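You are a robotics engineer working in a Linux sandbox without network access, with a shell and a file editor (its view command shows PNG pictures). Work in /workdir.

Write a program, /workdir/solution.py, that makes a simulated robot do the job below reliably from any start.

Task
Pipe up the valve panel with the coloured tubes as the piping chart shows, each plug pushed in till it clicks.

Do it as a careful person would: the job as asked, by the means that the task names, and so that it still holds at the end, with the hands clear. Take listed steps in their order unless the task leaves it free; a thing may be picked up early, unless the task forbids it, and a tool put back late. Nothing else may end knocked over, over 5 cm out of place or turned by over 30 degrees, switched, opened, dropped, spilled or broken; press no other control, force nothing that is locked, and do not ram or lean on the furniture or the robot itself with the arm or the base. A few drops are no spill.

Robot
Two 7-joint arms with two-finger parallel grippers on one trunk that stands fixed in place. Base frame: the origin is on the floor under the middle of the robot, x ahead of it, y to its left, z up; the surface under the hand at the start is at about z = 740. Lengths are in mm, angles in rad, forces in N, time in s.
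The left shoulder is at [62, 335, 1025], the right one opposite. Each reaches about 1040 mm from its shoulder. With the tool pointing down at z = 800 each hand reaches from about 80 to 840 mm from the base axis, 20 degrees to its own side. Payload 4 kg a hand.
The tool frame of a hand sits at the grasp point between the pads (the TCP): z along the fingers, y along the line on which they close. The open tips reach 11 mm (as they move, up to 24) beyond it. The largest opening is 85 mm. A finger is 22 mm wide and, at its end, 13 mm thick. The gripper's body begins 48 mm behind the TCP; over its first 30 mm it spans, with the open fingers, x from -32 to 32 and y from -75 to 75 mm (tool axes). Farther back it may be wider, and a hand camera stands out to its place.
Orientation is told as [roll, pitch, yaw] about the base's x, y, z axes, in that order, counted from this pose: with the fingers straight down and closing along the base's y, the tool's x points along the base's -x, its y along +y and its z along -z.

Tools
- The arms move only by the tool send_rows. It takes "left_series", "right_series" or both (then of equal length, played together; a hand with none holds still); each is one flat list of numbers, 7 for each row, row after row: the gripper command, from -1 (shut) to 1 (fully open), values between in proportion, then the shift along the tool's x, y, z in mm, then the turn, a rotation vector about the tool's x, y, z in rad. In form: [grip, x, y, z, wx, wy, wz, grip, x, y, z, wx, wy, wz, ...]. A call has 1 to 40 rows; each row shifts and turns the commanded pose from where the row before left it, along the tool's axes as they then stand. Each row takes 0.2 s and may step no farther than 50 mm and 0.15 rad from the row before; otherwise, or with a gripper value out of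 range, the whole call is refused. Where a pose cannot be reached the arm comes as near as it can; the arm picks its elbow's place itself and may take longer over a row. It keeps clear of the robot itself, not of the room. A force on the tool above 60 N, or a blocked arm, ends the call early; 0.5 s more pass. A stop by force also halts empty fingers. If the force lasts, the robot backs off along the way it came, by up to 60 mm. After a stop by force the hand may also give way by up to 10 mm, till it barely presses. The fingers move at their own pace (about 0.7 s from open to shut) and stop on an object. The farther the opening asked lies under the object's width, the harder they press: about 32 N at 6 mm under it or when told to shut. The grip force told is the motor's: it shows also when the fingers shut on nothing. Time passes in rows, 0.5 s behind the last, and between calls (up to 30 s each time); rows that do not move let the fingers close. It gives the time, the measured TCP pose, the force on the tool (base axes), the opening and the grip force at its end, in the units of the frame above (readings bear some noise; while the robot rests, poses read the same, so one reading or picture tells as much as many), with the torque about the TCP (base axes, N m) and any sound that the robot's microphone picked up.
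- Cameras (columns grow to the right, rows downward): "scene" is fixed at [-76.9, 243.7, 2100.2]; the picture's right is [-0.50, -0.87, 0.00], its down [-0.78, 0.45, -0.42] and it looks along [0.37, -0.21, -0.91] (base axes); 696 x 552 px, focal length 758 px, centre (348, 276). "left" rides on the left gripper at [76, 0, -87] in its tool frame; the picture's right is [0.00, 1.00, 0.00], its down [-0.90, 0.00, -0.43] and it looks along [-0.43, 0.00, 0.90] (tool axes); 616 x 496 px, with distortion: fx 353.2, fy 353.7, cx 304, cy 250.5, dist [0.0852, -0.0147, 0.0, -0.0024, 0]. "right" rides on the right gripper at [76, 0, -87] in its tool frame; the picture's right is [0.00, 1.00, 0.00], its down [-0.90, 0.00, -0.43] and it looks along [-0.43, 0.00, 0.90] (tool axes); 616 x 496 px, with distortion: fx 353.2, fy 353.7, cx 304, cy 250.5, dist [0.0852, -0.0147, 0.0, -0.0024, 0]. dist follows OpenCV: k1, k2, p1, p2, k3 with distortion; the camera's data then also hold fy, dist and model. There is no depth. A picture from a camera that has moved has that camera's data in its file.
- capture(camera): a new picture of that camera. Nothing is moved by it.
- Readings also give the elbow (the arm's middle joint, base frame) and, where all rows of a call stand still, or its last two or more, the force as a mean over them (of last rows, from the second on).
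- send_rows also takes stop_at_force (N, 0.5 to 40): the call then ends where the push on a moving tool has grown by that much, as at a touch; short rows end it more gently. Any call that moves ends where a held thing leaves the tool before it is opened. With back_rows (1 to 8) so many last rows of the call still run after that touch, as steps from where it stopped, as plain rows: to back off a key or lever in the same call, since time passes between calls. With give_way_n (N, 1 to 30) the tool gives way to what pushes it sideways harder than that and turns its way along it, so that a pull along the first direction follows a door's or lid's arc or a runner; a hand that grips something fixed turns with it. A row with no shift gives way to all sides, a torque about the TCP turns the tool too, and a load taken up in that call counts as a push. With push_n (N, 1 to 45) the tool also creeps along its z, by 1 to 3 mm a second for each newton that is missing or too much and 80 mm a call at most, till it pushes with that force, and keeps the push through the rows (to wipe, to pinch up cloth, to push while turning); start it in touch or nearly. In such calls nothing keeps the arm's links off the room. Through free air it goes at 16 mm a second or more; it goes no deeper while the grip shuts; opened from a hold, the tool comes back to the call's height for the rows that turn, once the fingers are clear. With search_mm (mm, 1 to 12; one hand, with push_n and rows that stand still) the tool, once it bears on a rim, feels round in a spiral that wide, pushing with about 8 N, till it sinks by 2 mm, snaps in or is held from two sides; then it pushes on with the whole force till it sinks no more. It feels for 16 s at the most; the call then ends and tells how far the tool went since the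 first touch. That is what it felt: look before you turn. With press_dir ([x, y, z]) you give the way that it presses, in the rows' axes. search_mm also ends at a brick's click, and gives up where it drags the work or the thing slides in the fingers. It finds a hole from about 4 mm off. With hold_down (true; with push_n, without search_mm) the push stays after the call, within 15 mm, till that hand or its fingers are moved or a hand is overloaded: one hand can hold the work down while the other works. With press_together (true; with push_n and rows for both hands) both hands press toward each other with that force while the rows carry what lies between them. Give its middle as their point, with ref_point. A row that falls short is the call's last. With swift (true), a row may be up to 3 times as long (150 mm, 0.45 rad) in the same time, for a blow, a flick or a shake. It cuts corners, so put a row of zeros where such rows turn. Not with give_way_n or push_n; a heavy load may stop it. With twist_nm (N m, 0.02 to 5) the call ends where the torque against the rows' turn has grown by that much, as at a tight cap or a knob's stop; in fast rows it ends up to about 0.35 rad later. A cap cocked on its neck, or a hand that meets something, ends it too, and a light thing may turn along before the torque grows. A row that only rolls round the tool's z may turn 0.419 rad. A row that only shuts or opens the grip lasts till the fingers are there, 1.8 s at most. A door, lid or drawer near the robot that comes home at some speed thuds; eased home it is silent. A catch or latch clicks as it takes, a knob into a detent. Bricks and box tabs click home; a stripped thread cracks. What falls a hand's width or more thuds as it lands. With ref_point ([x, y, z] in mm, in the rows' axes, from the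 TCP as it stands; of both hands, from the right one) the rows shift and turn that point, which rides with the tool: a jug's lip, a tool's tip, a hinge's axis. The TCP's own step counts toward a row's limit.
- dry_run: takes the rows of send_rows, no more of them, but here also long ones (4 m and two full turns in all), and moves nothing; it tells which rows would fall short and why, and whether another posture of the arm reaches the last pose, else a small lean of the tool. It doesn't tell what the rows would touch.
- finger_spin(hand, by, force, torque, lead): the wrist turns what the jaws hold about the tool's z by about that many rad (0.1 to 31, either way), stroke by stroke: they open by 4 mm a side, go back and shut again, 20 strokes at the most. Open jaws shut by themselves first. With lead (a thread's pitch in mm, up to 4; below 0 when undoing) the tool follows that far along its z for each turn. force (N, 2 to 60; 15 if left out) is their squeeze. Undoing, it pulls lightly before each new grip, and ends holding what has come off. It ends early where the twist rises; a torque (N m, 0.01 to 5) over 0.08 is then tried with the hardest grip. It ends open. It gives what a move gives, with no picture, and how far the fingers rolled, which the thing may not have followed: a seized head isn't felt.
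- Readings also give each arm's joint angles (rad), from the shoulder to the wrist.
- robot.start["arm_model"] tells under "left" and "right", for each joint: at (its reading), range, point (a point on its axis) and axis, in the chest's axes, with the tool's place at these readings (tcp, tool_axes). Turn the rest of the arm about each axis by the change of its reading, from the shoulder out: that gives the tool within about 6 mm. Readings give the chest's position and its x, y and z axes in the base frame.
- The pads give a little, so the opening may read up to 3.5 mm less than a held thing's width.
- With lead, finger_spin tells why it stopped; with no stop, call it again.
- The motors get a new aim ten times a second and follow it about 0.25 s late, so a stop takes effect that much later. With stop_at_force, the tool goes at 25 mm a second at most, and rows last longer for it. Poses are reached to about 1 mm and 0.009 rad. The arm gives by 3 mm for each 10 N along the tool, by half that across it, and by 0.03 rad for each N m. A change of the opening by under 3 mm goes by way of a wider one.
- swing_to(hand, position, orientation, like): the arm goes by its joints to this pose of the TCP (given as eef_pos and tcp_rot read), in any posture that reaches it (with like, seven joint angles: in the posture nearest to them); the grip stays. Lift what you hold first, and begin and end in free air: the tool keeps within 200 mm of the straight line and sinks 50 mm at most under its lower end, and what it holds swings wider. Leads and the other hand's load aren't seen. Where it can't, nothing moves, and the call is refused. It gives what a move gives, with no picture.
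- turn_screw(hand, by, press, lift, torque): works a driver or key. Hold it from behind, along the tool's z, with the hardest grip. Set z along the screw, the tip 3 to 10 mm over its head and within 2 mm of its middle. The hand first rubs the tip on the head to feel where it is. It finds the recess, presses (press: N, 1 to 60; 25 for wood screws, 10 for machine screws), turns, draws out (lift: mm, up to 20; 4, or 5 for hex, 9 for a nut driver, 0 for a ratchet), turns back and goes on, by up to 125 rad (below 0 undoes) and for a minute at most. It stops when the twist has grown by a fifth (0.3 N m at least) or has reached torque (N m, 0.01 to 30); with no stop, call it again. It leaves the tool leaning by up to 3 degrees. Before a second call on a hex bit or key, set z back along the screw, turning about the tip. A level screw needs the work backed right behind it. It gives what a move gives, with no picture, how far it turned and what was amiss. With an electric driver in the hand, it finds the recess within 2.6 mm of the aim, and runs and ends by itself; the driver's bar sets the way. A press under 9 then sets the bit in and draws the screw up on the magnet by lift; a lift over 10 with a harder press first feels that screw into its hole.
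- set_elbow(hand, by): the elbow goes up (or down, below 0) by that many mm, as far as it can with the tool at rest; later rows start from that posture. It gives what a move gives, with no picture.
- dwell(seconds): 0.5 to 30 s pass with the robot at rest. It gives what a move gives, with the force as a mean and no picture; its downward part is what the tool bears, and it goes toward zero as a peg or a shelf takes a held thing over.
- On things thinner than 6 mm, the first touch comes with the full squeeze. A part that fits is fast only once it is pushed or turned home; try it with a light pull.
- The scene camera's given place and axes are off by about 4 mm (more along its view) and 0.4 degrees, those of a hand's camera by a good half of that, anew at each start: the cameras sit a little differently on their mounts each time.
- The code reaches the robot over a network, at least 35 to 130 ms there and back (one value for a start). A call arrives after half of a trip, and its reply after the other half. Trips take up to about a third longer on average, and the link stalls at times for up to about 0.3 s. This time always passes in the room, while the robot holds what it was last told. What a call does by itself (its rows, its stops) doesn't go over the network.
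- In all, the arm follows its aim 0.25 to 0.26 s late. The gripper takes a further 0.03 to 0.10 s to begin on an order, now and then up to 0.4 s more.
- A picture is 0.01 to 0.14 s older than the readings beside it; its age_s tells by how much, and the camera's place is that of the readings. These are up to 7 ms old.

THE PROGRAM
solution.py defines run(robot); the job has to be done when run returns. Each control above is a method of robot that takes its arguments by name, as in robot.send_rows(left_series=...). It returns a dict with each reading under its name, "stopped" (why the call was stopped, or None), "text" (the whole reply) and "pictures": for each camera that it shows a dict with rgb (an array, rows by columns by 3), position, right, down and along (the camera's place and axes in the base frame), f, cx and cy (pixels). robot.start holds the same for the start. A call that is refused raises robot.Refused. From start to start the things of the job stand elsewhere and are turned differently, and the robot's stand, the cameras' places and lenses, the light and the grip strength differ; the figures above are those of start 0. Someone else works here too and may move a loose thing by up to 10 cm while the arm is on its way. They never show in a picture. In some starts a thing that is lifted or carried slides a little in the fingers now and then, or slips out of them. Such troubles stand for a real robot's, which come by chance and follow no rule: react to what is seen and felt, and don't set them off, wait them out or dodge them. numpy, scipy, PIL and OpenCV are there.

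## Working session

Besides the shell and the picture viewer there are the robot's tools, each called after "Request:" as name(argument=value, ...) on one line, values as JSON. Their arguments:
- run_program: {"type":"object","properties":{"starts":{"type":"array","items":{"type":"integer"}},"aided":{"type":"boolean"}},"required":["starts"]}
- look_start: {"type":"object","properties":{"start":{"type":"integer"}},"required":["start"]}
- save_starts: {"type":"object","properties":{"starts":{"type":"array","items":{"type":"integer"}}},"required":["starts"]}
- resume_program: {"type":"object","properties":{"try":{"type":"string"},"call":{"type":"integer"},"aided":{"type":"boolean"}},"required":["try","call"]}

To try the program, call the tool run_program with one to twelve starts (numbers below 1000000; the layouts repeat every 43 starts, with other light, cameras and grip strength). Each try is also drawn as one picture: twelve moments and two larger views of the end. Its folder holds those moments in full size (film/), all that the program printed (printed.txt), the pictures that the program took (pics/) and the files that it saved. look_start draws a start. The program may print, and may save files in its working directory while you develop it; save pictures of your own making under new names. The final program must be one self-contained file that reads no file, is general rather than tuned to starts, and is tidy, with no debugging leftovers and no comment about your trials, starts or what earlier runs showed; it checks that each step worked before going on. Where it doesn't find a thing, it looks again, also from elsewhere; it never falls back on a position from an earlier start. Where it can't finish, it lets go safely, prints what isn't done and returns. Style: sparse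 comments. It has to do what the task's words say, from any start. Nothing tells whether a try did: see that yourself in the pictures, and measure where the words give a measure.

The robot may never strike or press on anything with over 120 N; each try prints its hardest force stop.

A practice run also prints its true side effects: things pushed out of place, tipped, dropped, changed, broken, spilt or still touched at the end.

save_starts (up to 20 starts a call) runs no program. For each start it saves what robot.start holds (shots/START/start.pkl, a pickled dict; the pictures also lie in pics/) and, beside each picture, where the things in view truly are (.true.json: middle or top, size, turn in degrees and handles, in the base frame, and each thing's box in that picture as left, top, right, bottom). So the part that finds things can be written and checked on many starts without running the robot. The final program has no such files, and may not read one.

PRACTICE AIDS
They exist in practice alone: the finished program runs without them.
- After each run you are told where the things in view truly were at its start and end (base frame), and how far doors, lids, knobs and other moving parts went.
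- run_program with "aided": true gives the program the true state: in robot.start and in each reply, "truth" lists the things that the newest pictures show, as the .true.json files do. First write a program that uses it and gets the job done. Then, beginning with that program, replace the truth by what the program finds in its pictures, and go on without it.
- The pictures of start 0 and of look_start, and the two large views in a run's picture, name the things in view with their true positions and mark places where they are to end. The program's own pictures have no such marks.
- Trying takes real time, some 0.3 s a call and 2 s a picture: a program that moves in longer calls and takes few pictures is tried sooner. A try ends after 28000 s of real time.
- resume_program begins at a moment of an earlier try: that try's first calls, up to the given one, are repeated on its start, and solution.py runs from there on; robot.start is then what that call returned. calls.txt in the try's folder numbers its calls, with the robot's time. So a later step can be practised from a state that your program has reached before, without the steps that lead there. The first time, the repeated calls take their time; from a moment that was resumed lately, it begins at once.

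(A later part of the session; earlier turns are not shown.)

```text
t=121.6 l [244.9, 23.1, 1044.7] err [ -0.3 -37.4  74.9] [0.181 0.265 0.388] F [0.3, -1.0, 0.2] T [0.01, 0.0, 0.0] open 24.2 0.0 q [-1.35, -0.6, -1.17, 2.12, 2.03, -1.71, -1.4]  []
t=124.2 l [430.9, 21.2, 1070.0] err [30.9 21.2 20. ] [0.182 0.266 0.389] F [0.2, -0.3, 0.2] T [0.0, -0.01, 0.02] open 24.2 0.0 q [-2.19, -0.79, -2.18, 0.85, 2.55, -2.05, -2.16]  []
pic 29 left

start 9: the program ran to its end; ended at 103 s after 79 calls; force stops 0; side effects: none; picture: runs/012_start9/film.png
truly, at the start (base frame, mm): yellow tube middle [291.0, -82.0, 743.0]; yellow plug middle [286.0, 61.0, 746.0], turned -106.0 degrees; yellow plug middle [296.0, -225.0, 746.0], turned -120.0 degrees; yellow tube middle [397.0, 132.0, 746.0]; yellow plug middle [460.0, 260.0, 746.0], turned 161.0 degrees; yellow plug middle [313.0, 16.0, 747.0], turned -44.0 degrees; blue tube middle [339.0, -14.0, 743.0]; blue plug middle [315.0, 127.0, 746.0], turned -90.0 degrees; blue plug middle [363.0, -156.0, 746.0], turned -58.0 degrees; blue tube middle [391.0, 110.0, 743.0]; blue plug middle [382.0, 253.0, 746.0], turned -90.0 degrees; blue plug middle [404.0, -33.0, 746.0], turned -55.0 degrees; red tube middle [471.0, -143.0, 743.0]; red plug middle [446.0, -2.0, 746.0], turned -92.0 degrees; red plug middle [496.0, -284.0, 746.0], turned -110.0 degrees; red tube middle [428.0, 17.0, 743.0]
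truly, at the end (base frame, mm): yellow tube middle [291.0, -82.0, 743.0]; yellow plug middle [286.0, 61.0, 746.0], turned -106.0 degrees; yellow plug middle [296.0, -225.0, 746.0], turned -120.0 degrees; yellow tube middle [397.0, 132.0, 746.0]; yellow plug middle [460.0, 260.0, 746.0], turned 161.0 degrees; yellow plug middle [313.0, 16.0, 747.0], turned -44.0 degrees; blue tube middle [339.0, -14.0, 743.0]; blue plug middle [315.0, 127.0, 746.0], turned -90.0 degrees; blue plug middle [363.0, -156.0, 746.0], turned -58.0 degrees; blue tube middle [391.0, 110.0, 743.0]; blue plug middle [382.0, 253.0, 746.0], turned -90.0 degrees; blue plug middle [404.0, -33.0, 746.0], turned -55.0 degrees; red tube middle [471.0, -143.0, 743.0]; red plug middle [446.0, -2.0, 746.0], turned -92.0 degrees; red plug middle [496.0, -284.0, 746.0], turned -110.0 degrees; red tube middle [428.0, 17.0, 743.0]
9 0.866] F [0.8, 0.3, -1.1] T [-0.01, 0.0, 0.04] open 24.1 0.0 q [0.63, 0.34, 0.4, 2.2, -0.09, 1.53, 0.6]  []
t=79.2 l [126.4, 289.0, 976.2] err [-198.1  261.4  215. ] [1.549 0.678 0.865] F [0.6, -0.4, -0.6] T [0.01, 0.0, -0.02] open 0.0 29.9 q [0.63, 0.34, 0.4, 2.21, -0.09, 1.53, 0.6]  []
pic 23 left
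HELD 23 blue plug [332.7 -55.5 -31.6] 90 [315.0, 127.0, 746.0] 0.0 29.9
t=85.3 l [214.1, -4.7, 1156.9] err [  87.7 -293.7  120.7] [1.53  0.695 0.873] F [0.2, -0.8, -0.3] T [0.03, 0.01, 0.01] open 0.0 30.0 q [0.29, 0.96, -1.47, 1.03, 0.07, 2.05, -0.97]  []
pic 24 left
HELD 24 yellow plug [ 307. -224.  184.] 89 [313.0, 16.0, 747.0] 0.0 30.0
t=87.1 l [205.2, -4.3, 1184.5] err [  78.8 -443.3  204.5] [-1.054 -0.569 -2.788] F [0.5, 0.0, -0.2] T [0.0, -0.01, -0.01] open 0.0 29.6 q [0.35, 1.33, -2.0, 1.0, 0.14, 2.05, -1.16]  []
pic 25 left
HELD 25 yellow plug [ 246.1 -369.9   75.6] 90 [286.0, 61.0, 746.0] 0.0 29.6
t=88.5 l [118.3, -30.4, 1176.2] err [ -68.1 -469.4  266.2] [-1.053 -0.564 -2.791] F [-0.2, 1.0, 0.2] T [0.03, -0.01, -0.01] open 0.0 30.4 q [0.41, 1.34, -1.98, 1.21, 0.16, 1.8, -1.19]  []
pic 26 left
HELD 26 yellow plug [ 226.9 -412.4   -1.4] 90 [286.0, 61.0, 746.0] 0.0 30.4
t=90.0 l [209.1, -5.0, 1185.9] err [  82.7 -444.   205.9] [-1.056 -0.567 -2.779] F [-0.8, -0.1, 0.6] T [-0.01, 0.01, 0.0] open 0.0 30.1 q [0.34, 1.3, -1.91, 1.0, 0.09, 2.05, -1.1]  []
pic 27 left
HELD 27 yellow plug [ 247.6 -369.5   77.1] 90 [286.0, 61.0, 746.0] 0.0 30.1
t=95.0 l [206.5, 155.0, 1176.9] err [  80.1 -134.   140.7] [-1.059 -0.57  -2.782] F [0.0, -0.1, -0.5] T [-0.01, 0.04, -0.01] open 0.0 29.8 q [-0.15, 0.32, -1.36, 1.4, 0.12, 2.05, -2.2]  []
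t=96.4 l [169.6, 133.1, 1136.8] err [  43.2 -155.9  158.6] [-1.06  -0.569 -2.784] F [0.4, -0.2, -1.2] T [0.02, 0.01, 0.02] open 0.0 29.7 q [-0.07, 0.29, -1.34, 1.54, 0.07, 1.9, -2.27]  []
pic 28 left
HELD 28 yellow plug [-15.3 284.1 300.9] 90 [286.0, 61.0, 746.0] 0.0 29.7
t=97.6 l [169.8, 133.0, 1137.0] err [  43.4 -156.   158.8] [-1.062 -0.569 -2.784] F [-0.5, 0.5, -0.2] T [0.03, 0.0, 0.0] open 24.0 0.0 q [-0.08, 0.29, -1.34, 1.54, 0.07, 1.9, -2.26]  []
t=98.9 l [208.5, 157.6, 1178.8] err [  82.1 -131.4   52.6] [-1.062 -0.569 -2.784] F [-0.7, 0.4, -0.2] T [0.0, 0.0, 0.01] open 24.0 0.1 q [0.03, 0.19, -0.97, 1.4, 0.04, 2.05, -1.98]  []
t=102.9 l [-59.6, 365.1, 1212.2] err [-459.6  365.1  162.2] [-1.062 -0.457 -2.918] F [-0.3, -0.3, -0.6] T [0.02, 0.0, 0.03] open 24.0 0.0 q [-1.65, 0.99, -2.77, 1.89, -0.5, 2.06, -3.05]  []
pic 29 left

start 10: the program ran to its end; ended at 86 s after 80 calls; force stops 0; side effects: suction gripper leaflet was pushed out of place; picture: runs/012_start10/film.png
truly, at the start (base frame, mm): yellow tube middle [321.0, -78.0, 743.0]; yellow plug middle [337.0, 65.0, 746.0], turned -92.0 degrees; yellow plug middle [305.0, -221.0, 746.0], turned -134.0 degrees; yellow tube middle [280.0, 112.0, 743.0]; yellow plug middle [278.0, 256.0, 746.0], turned -107.0 degrees; yellow plug middle [282.0, -31.0, 746.0], turned -120.0 degrees; blue tube middle [332.0, 23.0, 743.0]; blue plug middle [316.0, 166.0, 746.0], turned -117.0 degrees; blue plug middle [348.0, -119.0, 746.0], turned -67.0 degrees; blue tube middle [366.0, 126.0, 743.0]; blue plug middle [370.0, 270.0, 746.0], turned -131.0 degrees; blue plug middle [362.0, -17.0, 746.0], turned -69.0 degrees; red tube middle [463.0, -89.0, 743.0]; red plug middle [444.0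, 53.0, 746.0], turned -94.0 degrees; red plug middle [481.0, -232.0, 746.0], turned -114.0 degrees; red tube middle [428.0, 95.0, 743.0]
truly, at the end (base frame, mm): yellow plug middle [305.0, -221.0, 746.0], turned -134.0 degrees; yellow tube middle [280.0, 112.0, 743.0]; yellow plug middle [282.0, -31.0, 746.0], turned -120.0 degrees; red tube middle [463.0, -89.0, 743.0]; red plug middle [444.0, 53.0, 746.0], turned -94.0 degrees; red plug middle [481.0, -232.0, 746.0], turned -114.0 degrees; red plug middle [411.0, 238.0, 746.0], turned -95.0 degrees; red plug middle [444.0, -48.0, 746.0], turned -115.0 degrees; leaflet middle [792.0, 681.0, 873.0], turned -71.0 degrees; guide pin middle [340.0, -535.0, 792.0], turned -90.0 degrees; gripper head middle [555.0, -355.0, 793.0], turned -90.0 degrees; small black plate middle [455.0, -445.0, 760.0], turned -90.0 degrees; nest tray middle [315.0, -360.0, 757.0], turned -90.0 degrees; guide pin middle [290.0, -535.0, 792.0], turned -90.0 degrees; small black plate middle [455.0, -525.0, 760.0], turned -90.0 degrees; ribbed rest middle [455.0, -485.0, 748.0], turned -90.0 degrees
err [-0.4 -0.1 -0.2] [0. 0. 0.] F [-2.5, -0.4, 3.0] T [0.0, 0.05, 0.03] open 24.4 0.0 q [2.88, -0.89, 2.84, 1.32, 1.74, 0.43, 3.07]  []
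t=68.6 l [873.7, 475.2, 941.1] err [ 0.1 -0.8 -1.9] [-0.009 -0.001  0.001] F [-2.2, -1.3, 1.0] T [0.04, 0.04, -0.03] open 0.0 17.8 q [2.87, -0.9, 2.84, 1.32, 1.74, 0.42, 3.06]  []
pic 23 left
HELD 23 blue plug [ -25.2 -463.8 -343.7] 90 [370.0, 270.0, 746.0] 0.0 17.8
t=69.8 l [872.7, 476.7, 956.1] err [ -1.    1.5 -45. ] [-0.004 -0.014 -0.002] F [-0.6, -0.5, 0.5] T [0.0, 0.01, 0.0] open 0.0 18.2 q [2.93, -0.86, 2.96, 1.32, 1.66, 0.35, 3.07]  []
pic 24 left
HELD 24 blue plug [ -29.2 -471.1 -341.8] 90 [370.0, 270.0, 746.0] 0.0 18.2
t=71.4 l [872.2, 476.7, 957.0] err [  -1.5 -148.5  -23. ] [ 1.171 -0.358  0.009] F [-1.7, -1.3, 0.4] T [0.02, -0.01, 0.0] open 0.0 18.0 q [2.98, -0.85, 3.04, 1.31, 1.59, 0.32, 3.08]  []
pic 25 left
HELD 25 blue plug [ -16.5 -474.5 -337.6] 90 [370.0, 270.0, 746.0] 0.0 18.0
t=72.3 l [874.6, 477.8, 957.7] err [ -59.1 -147.4   47.7] [ 1.174 -0.364  0.01 ] F [-1.7, -1.5, 2.5] T [0.01, -0.04, -0.02] open 0.0 17.8 q [2.96, -0.86, 3.0, 1.31, 1.61, 0.34, 3.08]  []
pic 26 left
HELD 26 blue plug [ -18.  -474.4 -342.4] 90 [370.0, 270.0, 746.0] 0.0 17.8
t=74.4 l [798.5, 426.0, 963.6] err [ -75.2 -199.2  -16.4] [ 1.174 -0.364  0.01 ] F [0.5, -0.2, -0.1] T [0.02, -0.02, 0.01] open 0.0 17.6 q [2.83, -0.75, 2.67, 1.63, 1.96, 0.61, 2.79]  []
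pic 27 left
HELD 27 blue plug [   1.  -431.4 -263. ] 90 [370.0, 270.0, 746.0] 0.0 17.6
t=78.4 l [807.5, 393.1, 908.3] err [-66.2 -82.1 -92.8] [ 1.922 -0.183 -1.4  ] F [0.4, 0.4, 0.1] T [0.0, -0.03, -0.02] open 0.0 18.7 q [3.06, -1.6, 1.66, 0.92, 2.75, 1.95, 2.4]  []
t=79.2 l [814.7, 397.3, 908.8] err [-59.  -77.9 -34.3] [ 1.919 -0.182 -1.402] F [0.7, 0.0, 0.3] T [-0.01, 0.0, 0.01] open 0.0 17.7 q [3.06, -1.62, 1.6, 0.88, 2.82, 1.94, 2.44]  []
pic 28 left
HELD 28 blue plug [ 431.5  -30.8 -231. ] 90 [370.0, 270.0, 746.0] 0.0 17.7
t=80.5 l [814.7, 397.8, 909.0] err [-59.  -77.4 -34.1] [ 1.921 -0.181 -1.399] F [0.2, -0.5, -0.3] T [0.0, 0.0, 0.03] open 23.9 0.2 q [3.06, -1.62, 1.6, 0.88, 2.82, 1.94, 2.44]  []
t=81.8 l [738.7, 359.1, 898.5] err [-135.  -116.1 -192.6] [ 1.923 -0.183 -1.401] F [0.3, 0.3, 0.3] T [-0.03, 0.03, 0.01] open 23.9 0.0 q [3.06, -1.46, 1.95, 1.2, 2.35, 2.06, 2.08]  []
t=86.1 l [564.3, 726.9, 939.3] err [ 164.3  726.9 -110.7] [ 1.687  0.061 -1.327] F [0.0, 0.2, -0.1] T [0.04, 0.02, 0.02] open 23.9 0.1 q [2.42, -0.96, 3.06, 2.22, 3.06, 1.57, 1.02]  []
pic 29 left

start 11: the program ran to its end; ended at 118 s after 80 calls; force stops 0; side effects: none; picture: runs/012_start11/film.png
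truly, at the start (base frame, mm): yellow tube middle [368.0, -49.0, 743.0]; yellow plug middle [363.0, 94.0, 746.0], turned -106.0 degrees; yellow plug middle [372.0, -193.0, 746.0], turned -119.0 degrees; yellow tube middle [400.0, 118.0, 743.0]; yellow plug middle [408.0, 261.0, 746.0], turned -111.0 degrees; yellow plug middle [392.0, -25.0, 746.0], turned -124.0 degrees; blue tube middle [434.0, -40.0, 743.0]; blue plug middle [428.0, 103.0, 746.0], turned -127.0 degrees; blue plug middle [440.0, -184.0, 746.0], turned -65.0 degrees; blue tube middle [476.0, 141.0, 743.0]; blue plug middle [500.0, 283.0, 746.0], turned -139.0 degrees; blue plug middle [453.0, 0.0, 746.0], turned -77.0 degrees; red tube middle [574.0, -134.0, 743.0]; red plug middle [574.0, 9.0, 746.0], turned 66.0 degrees; red plug middle [581.0, -278.0, 746.0], turned 159.0 degrees; red tube middle [548.0, -15.0, 743.0]
truly, at the end (base frame, mm): yellow tube middle [368.0, -49.0, 743.0]; yellow plug middle [363.0, 94.0, 746.0], turned -106.0 degrees; yellow plug middle [372.0, -193.0, 746.0], turned -119.0 degrees; yellow tube middle [400.0, 118.0, 743.0]; yellow plug middle [408.0, 261.0, 746.0], turned -111.0 degrees; yellow plug middle [392.0, -25.0, 746.0], turned -124.0 degrees; blue tube middle [434.0, -40.0, 743.0]; blue plug middle [428.0, 103.0, 746.0], turned -127.0 degrees; blue plug middle [440.0, -184.0, 746.0], turned -65.0 degrees; blue tube middle [476.0, 141.0, 743.0]; blue plug middle [500.0, 283.0, 746.0], turned -139.0 degrees; blue plug middle [453.0, 0.0, 746.0], turned -77.0 degrees; red tube middle [574.0, -134.0, 743.0]; red plug middle [574.0, 9.0, 746.0], turned 66.0 degrees; red plug middle [581.0, -278.0, 746.0], turned 159.0 degrees; red tube middle [548.0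, -15.0, 743.0]
1 1.594] F [-0.3, 0.4, 0.0] T [-0.04, 0.01, 0.0] open 24.0 0.0 q [-1.52, -0.14, -1.31, 2.53, 0.11, 0.62, 0.07]  []
t=83.5 l [223.6, 395.5, 887.7] err [-327.4  538.3  126.5] [0.762 0.491 1.594] F [1.1, 1.0, 0.1] T [0.01, 0.0, 0.0] open 0.0 19.9 q [-1.52, -0.14, -1.31, 2.53, 0.11, 0.62, 0.07]  []
pic 23 left
HELD 23 yellow plug [177.2 169.8 109.3] 90 [408.0, 261.0, 746.0] 0.0 19.9
t=92.0 l [72.4, 111.6, 1173.5] err [-151.2 -283.9  225.8] [0.762 0.488 1.597] F [0.2, -0.1, -0.5] T [0.02, 0.0, -0.01] open 0.0 19.4 q [-0.46, -0.6, -1.0, 1.52, -0.35, 2.05, -0.62]  []
pic 24 left
HELD 24 yellow plug [288.4 121.2 411.9] 90 [363.0, 94.0, 746.0] 0.0 19.4
t=100.2 l [23.2, 92.8, 1249.5] err [-200.4 -452.7  269.5] [0.628 0.825 2.722] F [-0.6, -0.4, -1.0] T [-0.01, -0.01, 0.0] open 0.0 19.0 q [3.06, -0.36, 1.61, 1.46, -0.47, 1.99, -0.32]  []
pic 25 left
HELD 25 yellow plug [ 229.3 -556.5   81.9] 90 [363.0, 94.0, 746.0] 0.0 19.0
t=101.6 l [-35.0, 84.8, 1228.2] err [-318.6 -460.7  318.2] [0.618 0.835 2.725] F [0.1, -0.2, -0.6] T [-0.03, 0.02, -0.02] open 0.0 19.2 q [3.06, -0.22, 1.64, 1.58, -0.57, 1.9, -0.24]  []
pic 26 left
HELD 26 yellow plug [ 218.  -585.3   30.9] 90 [363.0, 94.0, 746.0] 0.0 19.2
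t=103.0 l [49.2, 98.6, 1261.7] err [-174.4 -446.9  281.7] [0.619 0.84  2.725] F [-0.9, 0.0, 0.8] T [0.0, 0.02, 0.03] open 0.0 19.4 q [3.05, -0.46, 1.52, 1.4, -0.39, 2.01, -0.41]  []
pic 27 left
HELD 27 yellow plug [ 236.6 -544.5  109.6] 90 [363.0, 94.0, 746.0] 0.0 19.4
t=109.2 l [48.8, 206.2, 1151.2] err [-174.8 -189.3  203.5] [0.623 0.835 2.727] F [-0.5, -0.1, 1.0] T [-0.05, -0.02, -0.01] open 0.0 19.4 q [0.93, -0.25, -0.19, 1.79, -0.2, 1.93, -2.35]  []
t=110.7 l [21.6, 177.7, 1107.1] err [-202.  -217.8  217.4] [0.623 0.832 2.724] F [-0.1, 0.3, 0.6] T [0.01, 0.02, 0.0] open 0.0 20.0 q [0.95, -0.2, -0.32, 1.89, -0.25, 1.76, -2.46]  []
pic 28 left
HELD 28 yellow plug [  7.  450.9 225. ] 90 [363.0, 94.0, 746.0] 0.0 20.0
t=111.9 l [21.5, 177.7, 1107.3] err [-202.1 -217.8  217.6] [0.623 0.838 2.723] F [0.1, 0.3, -0.8] T [0.02, -0.01, 0.01] open 23.9 0.1 q [0.95, -0.2, -0.32, 1.89, -0.25, 1.76, -2.46]  []
t=115.2 l [76.4, 233.6, 1194.1] err [-147.2 -161.9  156.4] [0.623 0.838 2.723] F [-0.8, -0.1, -0.2] T [0.0, 0.01, 0.0] open 23.9 0.0 q [1.78, -0.34, 0.44, 1.69, -0.09, 2.05, -2.62]  []
t=117.4 l [22.0, 414.2, 1116.7] err [-378.   414.2   66.7] [0.532 0.255 2.812] F [0.1, -0.4, -0.7] T [-0.03, 0.01, 0.03] open 23.9 0.1 q [1.79, -1.13, 0.18, 2.02, -0.23, 2.05, -3.05]  []
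pic 29 left

start 13: the program ran to its end; ended at 103 s after 80 calls; force stops 0; side effects: none; picture: runs/012_start13/film.png
truly, at the start (base frame, mm): yellow tube middle [265.0, -96.0, 743.0]; yellow plug middle [268.0, 47.0, 746.0], turned -72.0 degrees; yellow plug middle [281.0, -239.0, 746.0], turned -163.0 degrees; yellow tube middle [270.0, -2.0, 743.0]; yellow plug middle [238.0, 138.0, 746.0], turned -86.0 degrees; yellow plug middle [310.0, -140.0, 746.0], turned -169.0 degrees; blue tube middle [315.0, -141.0, 743.0]; blue plug middle [309.0, 3.0, 746.0], turned 121.0 degrees; blue plug middle [321.0, -284.0, 746.0], turned 33.0 degrees; blue tube middle [354.0, 28.0, 743.0]; blue plug middle [345.0, 171.0, 746.0], turned 170.0 degrees; blue plug middle [363.0, -116.0, 746.0], turned 13.0 degrees; red tube middle [371.0, -121.0, 743.0]; red plug middle [372.0, 23.0, 746.0], turned 65.0 degrees; red plug middle [368.0, -264.0, 746.0], turned 118.0 degrees; red tube middle [407.0, -3.0, 743.0]
truly, at the end (base frame, mm): yellow tube middle [291.0, -82.0, 743.0]; yellow plug middle [310.0, 60.0, 746.0], turned 32.0 degrees; yellow plug middle [280.0, -225.0, 746.0], turned -149.0 degrees; yellow tube middle [247.0, -67.0, 745.0]; yellow plug middle [321.0, 11.0, 747.0], turned -77.0 degrees; yellow plug middle [306.0, -133.0, 747.0], turned -65.0 degrees; blue tube middle [330.0, -103.0, 744.0]; blue plug middle [344.0, 40.0, 746.0], turned 28.0 degrees; blue plug middle [306.0, -244.0, 746.0], turned -8.0 degrees; blue tube middle [354.0, 28.0, 743.0]; blue plug middle [345.0, 171.0, 746.0], turned -48.0 degrees; blue plug middle [363.0, -116.0, 746.0], turned -20.0 degrees; red tube middle [371.0, -121.0, 743.0]; red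 plug middle [372.0, 23.0, 746.0], turned 17.0 degrees; red plug middle [368.0, -264.0, 746.0], turned 118.0 degrees; red tube middle [407.0, -3.0, 743.0]
t=77.4 l [307.2, -126.7, 764.6] err [ 0.  -0.2 -0.5] [-0.002 -0.002  0.001] F [-0.4, 0.5, 0.9] T [0.0, 0.04, -0.02] open 24.0 0.1 q [0.8, 0.87, -0.16, 2.3, 0.27, -0.77, 0.19]  []
t=78.7 l [307.0, -126.8, 765.0] err [-0.2 -0.3 -0.1] [-0.002 -0.002  0.001] F [-0.5, -0.1, 1.2] T [-0.01, -0.03, -0.01] open 15.1 32.2 q [0.8, 0.87, -0.16, 2.3, 0.27, -0.77, 0.19]  []
pic 23 left
HELD 23 yellow plug [-3.6 -0.5 21.8] 90 [311.0, -139.0, 747.0] 15.1 32.2
t=80.1 l [306.5, -125.4, 827.0] err [-0.5  1.4  2. ] [-0.002 -0.002  0.001] F [0.1, 0.2, -0.5] T [0.04, 0.02, 0.0] open 15.1 31.6 q [0.76, 0.68, -0.21, 2.31, 0.29, -0.59, 0.13]  []
pic 24 left
HELD 24 yellow plug [-4.8  0.1 23.4] 90 [310.0, -138.0, 807.0] 15.1 31.6
t=86.8 l [308.9, 22.9, 980.1] err [ 1.9 -0.3  0.1] [-0.006  0.005 -0.004] F [0.0, 0.1, -1.1] T [0.0, -0.03, 0.02] open 15.1 32.2 q [-0.32, 0.55, -1.79, 2.49, 1.73, 0.87, 1.27]  []
pic 25 left
HELD 25 yellow plug [-2.7  0.3 21.3] 2 [321.0, 11.0, 967.0] 15.1 32.2
t=88.0 l [367.4, 22.7, 910.2] err [ 0.4 -0.5  0.2] [-0.006  0.005 -0.003] F [-0.5, 0.3, 0.7] T [0.02, 0.03, 0.02] open 15.1 31.4 q [-0.15, 0.8, -1.42, 2.52, 2.14, 0.98, 1.15]  []
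pic 26 left
HELD 26 yellow plug [-4.   0.1 21.3] 2 [380.0, 10.0, 898.0] 15.1 31.4
t=89.2 l [308.3, 23.4, 979.8] err [ 1.3  0.2 -0.2] [-0.006  0.002 -0.002] F [0.1, 0.9, -0.6] T [0.03, 0.01, -0.03] open 15.1 31.7 q [-0.32, 0.52, -1.77, 2.49, 1.73, 0.84, 1.26]  []
pic 27 left
HELD 27 yellow plug [-3.4  0.3 21.6] 2 [321.0, 11.0, 967.0] 15.1 31.7
t=96.0 l [308.4, -126.2, 825.5] err [1.4 0.6 0.5] [-0.005 -0.001 -0.003] F [0.2, 0.8, -0.8] T [-0.04, 0.02, -0.05] open 14.9 31.3 q [0.71, 0.7, -0.25, 2.31, 0.31, -0.59, 0.15]  []
t=97.3 l [306.0, -126.7, 768.8] err [-1.   0.1  1.8] [-0.007 -0.    -0.008] F [1.0, -0.7, 1.4] T [-0.02, -0.02, 0.02] open 14.9 32.1 q [0.75, 0.88, -0.2, 2.31, 0.28, -0.77, 0.22]  []
pic 28 left
HELD 28 yellow plug [-3.8  0.4 22.9] 90 [309.0, -140.0, 750.0] 14.9 32.1
t=98.3 l [306.1, -126.6, 768.5] err [-0.9  0.2  1.5] [-0.009 -0.002 -0.008] F [1.3, -1.0, 1.8] T [-0.03, -0.02, 0.0] open 23.6 0.1 q [0.75, 0.88, -0.2, 2.31, 0.28, -0.77, 0.22]  []
t=99.8 l [307.4, -126.4, 915.6] err [0.4 0.4 0.6] [-0.002 -0.001 -0.005] F [0.9, -0.4, 0.5] T [-0.02, 0.0, 0.01] open 23.6 0.0 q [0.54, 0.45, -0.46, 2.25, 0.41, -0.27, -0.01]  []
t=102.5 l [400.4, -0.5, 1050.9] err [ 0.4 -0.5  0.9] [-0.004 -0.001 -0.001] F [1.1, 0.1, 0.4] T [0.01, 0.02, -0.03] open 23.6 0.1 q [0.21, 0.57, -0.98, 1.32, 0.46, 1.48, 0.49]  []
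pic 29 left
```

```bash
cd /workdir; for d in runs/0{1[2-9],2?}_*; do echo $d; grep -h -E "HELD|Error|Refused" $d/printed.txt | cut -c1-120; done
```

```text
runs/012_start1
HELD 7 red plug [  9.6  44.  191.8] 90 [442.0, 9.0, 746.0] 0.0 33.6
HELD 8 red plug [  1.6  48.2 242. ] 90 [442.0, 9.0, 746.0] 0.0 33.9
HELD 9 yellow plug [-72.7 -45.7 232.3] 90 [344.0, -71.0, 746.0] 0.0 33.8
HELD 10 red plug [ 21.2  26.9 227.5] 90 [442.0, 9.0, 746.0] 0.0 33.7
HELD 11 yellow plug [-57.7 -12.9 293.9] 90 [344.0, -71.0, 746.0] 0.0 33.8
HELD 12 yellow plug [ -78.  -170.2  154.1] 90 [344.0, -71.0, 746.0] 0.0 34.2
HELD 15 blue plug [-69.4 -64.2  58. ] 90 [374.0, 197.0, 746.0] 0.0 33.9
HELD 16 blue plug [ -19.5 -130.4   72.8] 90 [365.0, 79.0, 746.0] 0.0 33.7
HELD 17 red plug [-136.4  -72.2   65.8] 90 [442.0, 9.0, 746.0] 0.0 34.0
HELD 18 red plug [-143.9  -89.2   30.1] 90 [442.0, 9.0, 746.0] 0.0 33.9
HELD 19 red plug [-123.7  -46.5  109.8] 90 [442.0, 9.0, 746.0] 0.0 34.0
HELD 20 red plug [  -8.7 -103.7  -80.4] 90 [442.0, 9.0, 746.0] 0.0 33.9
HELD 23 yellow plug [-57.9 -59.7 -30.6] 90 [323.0, 215.0, 746.0] 0.0 33.8
HELD 24 blue plug [  12.4 -123.8   45.7] 90 [365.0, 79.0, 746.0] 0.0 32.9
HELD 25 yellow plug [-55.7 -84.7 -89.3] 90 [344.0, -71.0, 746.0] 0.0 33.7
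HELD 26 blue plug [ -33.5 -179.4  -35.4] 90 [365.0, 79.0, 746.0] 0.0 34.3
HELD 27 yellow plug [-56.5 -84.5 -91.2] 90 [344.0, -71.0, 746.0] 0.0 33.4
HELD 28 yellow plug [ -36.9  -88.7 -102.1] 90 [344.0, -71.0, 746.0] 0.0 34.4
runs/012_start10
HELD 7 red plug [-122.3 -126.8  210.6] 90 [444.0, 53.0, 746.0] 0.0 18.0
HELD 8 blue plug [ -88.8 -179.2  387.5] 90 [316.0, 166.0, 746.0] 0.0 18.0
HELD 9 blue plug [ -62.5 -206.5  378.5] 90 [316.0, 166.0, 746.0] 0.0 17.5
HELD 10 blue plug [ -63.6 -212.8  360.5] 90 [316.0, 166.0, 746.0] 0.0 18.0
HELD 11 yellow plug [  36.3 -220.   416.7] 90 [278.0, 256.0, 746.0] 0.0 17.4
HELD 12 blue plug [ -13.3 -292.7  308.6] 90 [316.0, 166.0, 746.0] 0.0 18.5
HELD 15 red plug [ -49.7 -271.7   36.8] 90 [444.0, 53.0, 746.0] 0.0 17.8
HELD 16 red plug [ -59.3 -241.3  110. ] 90 [444.0, 53.0, 746.0] 0.0 17.9
HELD 17 red plug [ -61.6 -242.   106.7] 90 [444.0, 53.0, 746.0] 0.0 17.7
HELD 18 blue plug [ 144.2 -254.7   44.7] 90 [370.0, 270.0, 746.0] 0.0 17.9
HELD 19 red plug [ -61.8 -242.1  108.1] 90 [444.0, 53.0, 746.0] 0.0 17.8
HELD 20 red plug [ -58.3 -243.4  100.7] 90 [444.0, 53.0, 746.0] 0.0 18.6
HELD 23 blue plug [ -25.2 -463.8 -343.7] 90 [370.0, 270.0, 746.0] 0.0 17.8
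HELD 24 blue plug [ -29.2 -471.1 -341.8] 90 [370.0, 270.0, 746.0] 0.0 18.2
HELD 25 blue plug [ -16.5 -474.5 -337.6] 90 [370.0, 270.0, 746.0] 0.0 18.0
HELD 26 blue plug [ -18.  -474.4 -342.4] 90 [370.0, 270.0, 746.0] 0.0 17.8
HELD 27 blue plug [   1.  -431.4 -263. ] 90 [370.0, 270.0, 746.0] 0.0 17.6
HELD 28 blue plug [ 431.5  -30.8 -231. ] 90 [370.0, 270.0, 746.0] 0.0 17.7
runs/012_start11
HELD 7 yellow plug [ 21.  -35.2 191.2] 90 [363.0, 94.0, 746.0] 0.0 17.4
HELD 8 yellow plug [ -8.6 -36.2 242.3] 90 [363.0, 94.0, 746.0] 0.0 18.0
HELD 9 yellow plug [ -0.  -41.1 241.9] 90 [363.0, 94.0, 746.0] 0.0 18.2
HELD 10 yellow plug [ -1.9 -50.  224.6] 90 [363.0, 94.0, 746.0] 0.0 17.5
HELD 11 yellow plug [ 17.4 -10.8 303.7] 90 [363.0, 94.0, 746.0] 0.0 17.5
HELD 12 yellow plug [-133.7 -135.4  125.6] 90 [363.0, 94.0, 746.0] 0.0 17.9
HELD 15 yellow plug [-115.5 -189.2   80.6] 90 [392.0, -25.0, 746.0] 0.1 19.6
HELD 16 yellow plug [-147.3 -269.2  308.2] 90 [363.0, 94.0, 746.0] 0.1 19.6
HELD 17 yellow plug [-148.2 -267.4  309. ] 90 [363.0, 94.0, 746.0] 0.1 19.3
HELD 18 yellow plug [-167.1 -310.   229.9] 90 [363.0, 94.0, 746.0] 0.1 19.1
HELD 19 yellow plug [-150.1 -267.8  305.2] 90 [363.0, 94.0, 746.0] 0.1 19.1
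HELD 20 yellow plug [196.1 -29.  183.3] 90 [363.0, 94.0, 746.0] 0.1 19.7
HELD 23 yellow plug [177.2 169.8 109.3] 90 [408.0, 261.0, 746.0] 0.0 19.9
HELD 24 yellow plug [288.4 121.2 411.9] 90 [363.0, 94.0, 746.0] 0.0 19.4
HELD 25 yellow plug [ 229.3 -556.5   81.9] 90 [363.0, 94.0, 746.0] 0.0 19.0
HELD 26 yellow plug [ 218.  -585.3   30.9] 90 [363.0, 94.0, 746.0] 0.0 19.2
HELD 27 yellow plug [ 236.6 -544.5  109.6] 90 [363.0, 94.0, 746.0] 0.0 19.4
HELD 28 yellow plug [  7.  450.9 225. ] 90 [363.0, 94.0, 746.0] 0.0 20.0
runs/012_start13
HELD 7 red plug [ -8.3 -36.1 187.8] 90 [372.0, 23.0, 746.0] 0.1 25.5
HELD 8 red plug [-19.8 -34.2 237.5] 90 [372.0, 23.0, 746.0] 0.1 26.2
HELD 9 red plug [ -6.1 -45.3 236. ] 90 [372.0, 23.0, 746.0] 0.1 25.8
HELD 10 red plug [ -9.3 -52.9 219.3] 90 [372.0, 23.0, 746.0] 0.1 25.7
HELD 11 red plug [  9.5  -9.3 299.8] 90 [372.0, 23.0, 746.0] 0.1 26.3
HELD 12 red plug [ -24.9 -108.   208.7] 90 [372.0, 23.0, 746.0] 0.1 25.7
HELD 15 red plug [  64.7 -178.7  -32.9] 90 [372.0, 23.0, 746.0] 0.0 25.5
HELD 16 red plug [  46.2 -212.9   12.5] 90 [372.0, 23.0, 746.0] 0.0 26.1
HELD 17 blue plug [ 262.6 -160.    69.2] 90 [345.0, 171.0, 746.0] 0.0 25.6
HELD 18 blue plug [ 241.5 -202.8  -11.1] 90 [345.0, 171.0, 746.0] 0.0 25.6
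HELD 19 blue plug [ 260.3 -160.1   68.5] 90 [345.0, 171.0, 746.0] 0.0 26.5
HELD 20 red plug [-39.6 184.4  46.9] 90 [372.0, 23.0, 746.0] 0.0 26.1
HELD 23 yellow plug [-3.6 -0.5 21.8] 90 [311.0, -139.0, 747.0] 15.1 32.2
HELD 24 yellow plug [-4.8  0.1 23.4] 90 [310.0, -138.0, 807.0] 15.1 31.6
HELD 25 yellow plug [-2.7  0.3 21.3] 2 [321.0, 11.0, 967.0] 15.1 32.2
HELD 26 yellow plug [-4.   0.1 21.3] 2 [380.0, 10.0, 898.0] 15.1 31.4
HELD 27 yellow plug [-3.4  0.3 21.6] 2 [321.0, 11.0, 967.0] 15.1 31.7
HELD 28 yellow plug [-3.8  0.4 22.9] 90 [309.0, -140.0, 750.0] 14.9 32.1
runs/012_start2
HELD 7 yellow plug [-13.5 -36.4 188.1] 90 [355.0, 35.0, 746.0] 0.0 21.1
HELD 8 yellow plug [-30.7 -36.3 234.6] 90 [355.0, 35.0, 746.0] 0.0 20.6
HELD 9 yellow plug [-22.  -42.8 235.5] 90 [355.0, 35.0, 746.0] 0.0 21.1
HELD 10 blue plug [ 19.6  -6.6 222.7] 90 [406.0, 71.0, 747.0] 0.0 21.1
HELD 11 yellow plug [ -7.2  -9.7 297.5] 90 [355.0, 35.0, 746.0] 0.0 20.8
HELD 12 yellow plug [ -71.5 -135.9  158.4] 90 [355.0, 35.0, 746.0] 0.0 20.7
HELD 15 yellow plug [-92.3  48.7  22.5] 90 [407.0, 185.0, 746.0] 14.7 26.5
HELD 16 yellow plug [-95.   31.5  37.5] 90 [407.0, 185.0, 746.0] 0.1 21.8
HELD 17 yellow plug [-44.8 -66.8 220.6] 90 [407.0, 185.0, 746.0] 0.1 21.6
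HELD 18 yellow plug [-46.2 -68.7 219. ] 90 [407.0, 185.0, 746.0] 0.1 21.8
HELD 19 yellow plug [-24.7 -26.1 294.8] 90 [407.0, 185.0, 746.0] 0.1 21.7
HELD 20 yellow plug [ 71.3 -33.8  98.6] 90 [355.0, 35.0, 746.0] 0.1 21.6
HELD 23 red plug [-72.4 -25.6 -40.4] 90 [480.0, 108.0, 746.0] 0.0 21.5
HELD 24 red plug [-109.   -39.     2.1] 90 [480.0, 108.0, 746.0] 0.0 21.8
HELD 25 red plug [142.4 -75.4 184.4] 90 [480.0, 108.0, 746.0] 0.0 22.1
HELD 26 red plug [ 121.  -117.5  105.5] 90 [480.0, 108.0, 746.0] 0.0 21.6
HELD 27 red plug [142.  -75.3 187.7] 90 [480.0, 108.0, 746.0] 0.0 22.0
HELD 28 red plug [-70.3  31.9 -39.7] 90 [480.0, 108.0, 746.0] 0.0 21.9
runs/012_start3
HELD 7 yellow plug [  7.9 -50.6 189.6] 90 [337.0, 20.0, 746.0] 0.2 17.7
HELD 8 yellow plug [  0.6 -49.7 238.7] 90 [337.0, 20.0, 746.0] 0.2 18.6
HELD 9 yellow plug [ 18.2 -62.4 237.1] 90 [337.0, 20.0, 746.0] 0.2 18.7
HELD 10 yellow plug [ 14.5 -68.  219.5] 90 [337.0, 20.0, 746.0] 0.2 18.6
HELD 11 yellow plug [ 33.9 -27.9 299.7] 90 [337.0, 20.0, 746.0] 0.2 18.0
HELD 12 blue plug [ -90.  -177.9  105.4] 90 [336.0, -103.0, 746.0] 0.2 18.7
HELD 15 yellow plug [-32.6   2.3  27.4] 90 [307.0, 135.0, 746.0] 0.0 20.6
HELD 16 yellow plug [-67.2 -40.2  50.4] 90 [307.0, 135.0, 746.0] 0.0 20.3
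HELD 17 yellow plug [ 49.5 -78.9 197.6] 90 [307.0, 135.0, 746.0] 0.0 20.5
HELD 18 yellow plug [ 48.7 -79.  196.2] 90 [307.0, 135.0, 746.0] 0.0 20.3
HELD 19 yellow plug [ 68.7 -37.3 274.4] 90 [307.0, 135.0, 746.0] 0.0 20.6
HELD 20 yellow plug [-80.7 -75.9  50.5] 90 [307.0, 135.0, 746.0] 0.0 19.8
HELD 23 yellow plug [-27.6 -16.3  23. ] 90 [337.0, 20.0, 746.0] 0.0 20.0
HELD 24 yellow plug [-105.7  -17.8   63. ] 90 [337.0, 20.0, 746.0] 0.0 19.9
HELD 25 yellow plug [152.7  34.  215.1] 90 [307.0, 135.0, 746.0] 0.0 20.3
HELD 26 blue plug [ 82.1  52.4 156.4] 90 [372.0, 182.0, 746.0] 0.0 19.9
HELD 27 yellow plug [153.7  33.6 216. ] 90 [307.0, 135.0, 746.0] 0.0 20.1
HELD 28 yellow plug [-63.4 -16.2  21.6] 90 [337.0, 20.0, 746.0] 0.0 19.6
runs/012_start4
HELD 7 blue plug [-29.4 -27.  185.1] 90 [361.0, 21.0, 746.0] 0.2 33.8
HELD 8 blue plug [-49.5 -33.1 231.9] 90 [361.0, 21.0, 746.0] 0.2 33.5
HELD 9 blue plug [-40.2 -35.1 234.6] 90 [361.0, 21.0, 746.0] 0.2 33.5
HELD 10 blue plug [-43.4 -40.2 224.1] 90 [361.0, 21.0, 746.0] 0.2 33.1
HELD 11 blue plug [-24.1   6.  303. ] 90 [361.0, 21.0, 746.0] 0.2 34.1
HELD 12 blue plug [ -91.2 -148.1  149.8] 90 [361.0, 21.0, 746.0] 0.2 33.4
HELD 15 red plug [ 87.1 -55.  118.2] 90 [418.0, 200.0, 746.0] 0.0 35.6
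HELD 16 red plug [  24.8 -113.3   25.8] 90 [391.0, -84.0, 746.0] 0.0 34.6
HELD 17 red plug [ -59.7 -155.1   37.9] 90 [391.0, -84.0, 746.0] 0.0 35.5
HELD 18 red plug [ -59.6 -157.6   32.3] 90 [391.0, -84.0, 746.0] 0.0 36.0
HELD 19 red plug [ -40.7 -115.9  113.8] 90 [391.0, -84.0, 746.0] 0.0 35.4
HELD 20 red plug [   5.9 -117.4   54.6] 90 [391.0, -84.0, 746.0] 0.0 34.8
HELD 23 red plug [ -75.6 -259.1   62.2] 90 [391.0, -84.0, 746.0] 0.0 35.7
HELD 24 blue plug [ -39.6 -172.1  136.5] 90 [318.0, 131.0, 746.0] 0.0 35.5
HELD 25 blue plug [ -38.3 -173.5  136.5] 90 [318.0, 131.0, 746.0] 0.0 35.5
HELD 26 red plug [  34.9 -163.4  117. ] 90 [418.0, 200.0, 746.0] 0.0 35.1
HELD 27 blue plug [ -40.2 -170.7  135.3] 90 [318.0, 131.0, 746.0] 0.0 36.0
HELD 28 blue plug [   3.3 -169.7   94.4] 90 [318.0, 131.0, 746.0] 0.0 35.7
runs/012_start5
HELD 7 red plug [-25.3  40.8 186.8] 90 [436.0, -11.0, 746.0] 0.0 32.7
HELD 8 red plug [-33.2  39.3 223.8] 90 [436.0, -11.0, 746.0] 0.0 32.0
HELD 9 red plug [-19.9  33.2 227.2] 90 [436.0, -11.0, 746.0] 0.0 31.7
HELD 10 red plug [-26.4  25.7 208.7] 90 [436.0, -11.0, 746.0] 0.0 32.5
HELD 11 blue plug [ 42.  -11.2 288.4] 90 [364.0, 51.0, 746.0] 0.0 32.3
HELD 12 yellow plug [ -91.6 -185.3   74.3] 90 [333.0, -110.0, 746.0] 0.0 31.8
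HELD 15 yellow plug [-188.2  -32.7 -150.5] 90 [308.0, 143.0, 746.0] 0.1 32.2
HELD 16 blue plug [-158.9 -142.7    3.4] 90 [442.0, 110.0, 746.0] 0.1 32.8
HELD 17 blue plug [-178.1  -82.6   84.2] 90 [442.0, 110.0, 746.0] 0.1 32.2
HELD 18 blue plug [-197.9 -123.5    3.4] 90 [442.0, 110.0, 746.0] 0.1 32.2
HELD 19 blue plug [-177.8  -79.6   82.6] 90 [442.0, 110.0, 746.0] 0.1 32.4
HELD 20 yellow plug [ 125.4 -123.8  -58. ] 90 [347.0, 176.0, 746.0] 0.1 32.1
HELD 23 yellow plug [ 205.6 -152.1 -252.5] 90 [347.0, 176.0, 746.0] 0.0 32.1
HELD 24 yellow plug [ 285.  -202.4  -47.7] 90 [347.0, 176.0, 746.0] 0.0 32.4
HELD 25 yellow plug [-106.4 -304.6 -242. ] 90 [347.0, 176.0, 746.0] 0.0 32.1
HELD 26 yellow plug [-113.9 -314.7 -272.8] 90 [347.0, 176.0, 746.0] 0.0 32.2
HELD 27 yellow plug [ -93.6 -270.  -191.9] 90 [347.0, 176.0, 746.0] 0.0 32.8
HELD 28 yellow plug [ 106.  -202.4 -309.1] 90 [347.0, 176.0, 746.0] 0.0 32.1
runs/012_start6
HELD 7 blue plug [-32.9  37.  185.2] 90 [420.0, -28.0, 746.0] 0.0 24.3
HELD 8 blue plug [-41.8  37.4 239. ] 90 [420.0, -28.0, 746.0] 0.0 23.7
HELD 9 blue plug [-29.8  32.1 242.1] 90 [420.0, -28.0, 746.0] 0.0 23.9
HELD 10 blue plug [-35.1  23.6 223.5] 90 [420.0, -28.0, 746.0] 0.0 23.6
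HELD 11 yellow plug [ 33.6 -14.2 304.9] 90 [351.0, 34.0, 746.0] 0.0 23.7
HELD 12 yellow plug [ -51.4 -106.5  205.2] 90 [351.0, 34.0, 746.0] 0.0 23.8
HELD 15 yellow plug [-122.5  -10.6  -94.8] 90 [389.0, 94.0, 746.0] 0.0 25.1
HELD 16 yellow plug [-135.7  -53.6  -54.6] 90 [389.0, 94.0, 746.0] 0.0 24.4
HELD 17 yellow plug [ -55.5 -205.   222.1] 90 [389.0, 94.0, 746.0] 0.0 24.9
HELD 18 yellow plug [ -54.2 -206.2  220.9] 90 [389.0, 94.0, 746.0] 0.0 25.4
HELD 19 yellow plug [ -36.3 -165.   299.6] 90 [389.0, 94.0, 746.0] 0.0 25.3
HELD 20 yellow plug [106.8 -70.1  84.5] 90 [389.0, 94.0, 746.0] 0.0 25.1
HELD 23 blue plug [-14.5  96.9 113.1] 90 [469.0, -129.0, 746.0] 0.1 24.8
HELD 24 red plug [-148.4  109.3  184.8] 90 [436.0, 29.0, 746.0] 0.1 25.0
HELD 25 red plug [-148.2  109.1  184.9] 90 [436.0, 29.0, 746.0] 0.1 25.3
HELD 26 blue plug [-14.5 125.6 132.7] 90 [469.0, -129.0, 746.0] 0.1 25.2
HELD 27 red plug [-144.9  112.3  186.2] 90 [436.0, 29.0, 746.0] 0.1 25.6
HELD 28 blue plug [-176.4 -172.    -7.1] 90 [469.0, -129.0, 746.0] 0.0 0.0
runs/012_start7
HELD 7 yellow plug [ 28.  -59.6 191.7] 89 [350.0, 57.0, 747.0] 0.3 30.4
HELD 8 yellow plug [ 18.9 -63.7 225.9] 89 [350.0, 57.0, 747.0] 0.3 30.7
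HELD 9 yellow plug [ 27.3 -71.2 225.6] 89 [350.0, 57.0, 747.0] 0.3 30.0
HELD 10 yellow plug [ 24.6 -80.1 206.8] 89 [350.0, 57.0, 747.0] 0.3 30.9
HELD 11 blue plug [-78.4 -21.3 276.6] 90 [354.0, -67.0, 746.0] 0.3 31.0
HELD 12 blue plug [ -74.4 -161.9  112.1] 90 [354.0, -67.0, 746.0] 0.3 30.8
HELD 15 red plug [ 102.6 -101.5  151.3] 90 [451.0, 129.0, 746.0] 0.0 33.0
HELD 16 yellow plug [-43.1 -59.7   9.3] 90 [303.0, -129.0, 746.0] 0.0 32.8
HELD 17 yellow plug [-43.4 -60.9  22.8] 90 [303.0, -129.0, 746.0] 0.0 32.9
HELD 18 blue plug [-54.7 -61.3   9.6] 90 [354.0, -67.0, 746.0] 0.0 33.0
HELD 19 yellow plug [-43.9 -59.7  23.4] 90 [303.0, -129.0, 746.0] 0.0 32.9
HELD 20 blue plug [  2.3 -22.   31.5] 90 [354.0, -67.0, 746.0] 0.0 32.8
HELD 23 yellow plug [-11.7 -51.8 -14.6] 89 [351.0, 58.0, 747.0] 0.1 33.3
HELD 24 yellow plug [ -44.3 -103.7   -5.7] 89 [351.0, 58.0, 747.0] 0.1 32.4
HELD 25 blue plug [157.1  -2.5 176.4] 90 [372.0, 220.0, 746.0] 0.1 33.1
HELD 26 blue plug [157.3  -2.9 176.8] 90 [372.0, 220.0, 746.0] 0.1 32.9
HELD 27 blue plug [175.4  39.4 256.8] 90 [372.0, 220.0, 746.0] 0.1 33.4
HELD 28 yellow plug [-69.4 -45.8  98.6] 89 [351.0, 58.0, 747.0] 0.1 33.1
runs/012_start8
HELD 7 red plug [11.5  0.8 39.4] 104 [376.0, -216.0, 750.0] 0.0 26.5
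HELD 8 blue plug [-69.1  14.4  58.2] 90 [353.0, -149.0, 746.0] 0.0 27.0
HELD 9 yellow plug [219.  -32.6 120.7] 90 [292.0, 19.0, 746.0] 0.0 26.9
HELD 10 red plug [171.1  40.1  73.3] 90 [407.0, 69.0, 746.0] 0.0 26.8
HELD 11 yellow plug [219.8 -33.9 123. ] 90 [292.0, 19.0, 746.0] 0.0 26.8
HELD 12 blue plug [-27.1  11.8  19.9] 90 [353.0, -149.0, 746.0] 0.0 26.3
HELD 15 blue plug [14.7  0.9 41.3] 105 [340.0, -149.0, 750.0] 0.1 27.8
HELD 16 blue plug [-79.5  45.5  49.6] 90 [279.0, -68.0, 746.0] 0.1 28.2
HELD 17 yellow plug [163.8 -56.3 177.6] 90 [292.0, 19.0, 746.0] 0.1 27.8
HELD 18 red plug [125.7  43.7 184.5] 90 [407.0, 69.0, 746.0] 0.1 28.3
HELD 19 yellow plug [177.5 -33.3 229.5] 90 [292.0, 19.0, 746.0] 0.1 28.3
HELD 20 blue plug [-68.5   7.6  46.2] 90 [279.0, -68.0, 746.0] 0.1 27.7
HELD 23 yellow plug [-31.5 -55.9  72.4] 90 [292.0, 19.0, 746.0] 0.0 28.6
HELD 24 yellow plug [-146.3   -7.9   60.5] 90 [241.0, 132.0, 746.0] 0.0 28.7
HELD 25 yellow plug [ 65.6 -51.4 221.3] 90 [241.0, 132.0, 746.0] 0.0 28.2
HELD 26 yellow plug [ 65.8 -52.8 222.6] 90 [241.0, 132.0, 746.0] 0.0 28.6
HELD 27 yellow plug [ 86.4 -11.2 303.4] 90 [241.0, 132.0, 746.0] 0.0 27.9
HELD 28 yellow plug [ -38.  -121.7  127.1] 90 [292.0, 19.0, 746.0] 0.0 29.0
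runs/012_start9
HELD 7 red plug [-58.2  55.6 179.8] 90 [446.0, -2.0, 746.0] 0.0 30.2
HELD 8 red plug [-86.2  54.3 226.7] 90 [446.0, -2.0, 746.0] 0.0 30.3
HELD 9 red plug [-75.5  51.3 231.2] 90 [446.0, -2.0, 746.0] 0.0 30.3
HELD 10 red plug [-80.5  41.6 213.6] 90 [446.0, -2.0, 746.0] 0.0 30.4
HELD 11 yellow plug [-60.4 -50.6 287.1] 89 [313.0, 16.0, 747.0] 0.0 29.9
HELD 12 yellow plug [-50.  -91.  152.5] 90 [286.0, 61.0, 746.0] 0.0 30.3
HELD 15 yellow plug [-153.8  -63.9  -31.8] 90 [286.0, 61.0, 746.0] 0.0 29.1
HELD 16 yellow plug [-154.2 -349.9   75.6] 90 [286.0, 61.0, 746.0] 0.0 29.8
HELD 17 yellow plug [-289.6 -255.8  133.8] 90 [286.0, 61.0, 746.0] 0.0 29.5
HELD 18 yellow plug [-310.7 -298.6   52. ] 90 [286.0, 61.0, 746.0] 0.0 29.1
HELD 19 yellow plug [-288.7 -258.3  130.2] 90 [286.0, 61.0, 746.0] 0.0 29.3
HELD 20 yellow plug [391.7 -43.5 -49.8] 90 [286.0, 61.0, 746.0] 0.0 30.0
HELD 23 blue plug [332.7 -55.5 -31.6] 90 [315.0, 127.0, 746.0] 0.0 29.9
HELD 24 yellow plug [ 307. -224.  184.] 89 [313.0, 16.0, 747.0] 0.0 30.0
HELD 25 yellow plug [ 246.1 -369.9   75.6] 90 [286.0, 61.0, 746.0] 0.0 29.6
HELD 26 yellow plug [ 226.9 -412.4   -1.4] 90 [286.0, 61.0, 746.0] 0.0 30.4
HELD 27 yellow plug [ 247.6 -369.5   77.1] 90 [286.0, 61.0, 746.0] 0.0 30.1
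HELD 28 yellow plug [-15.3 284.1 300.9] 90 [286.0, 61.0, 746.0] 0.0 29.7
runs/02?_*grep: runs/02?_*/printed.txt: No such file or directory
```

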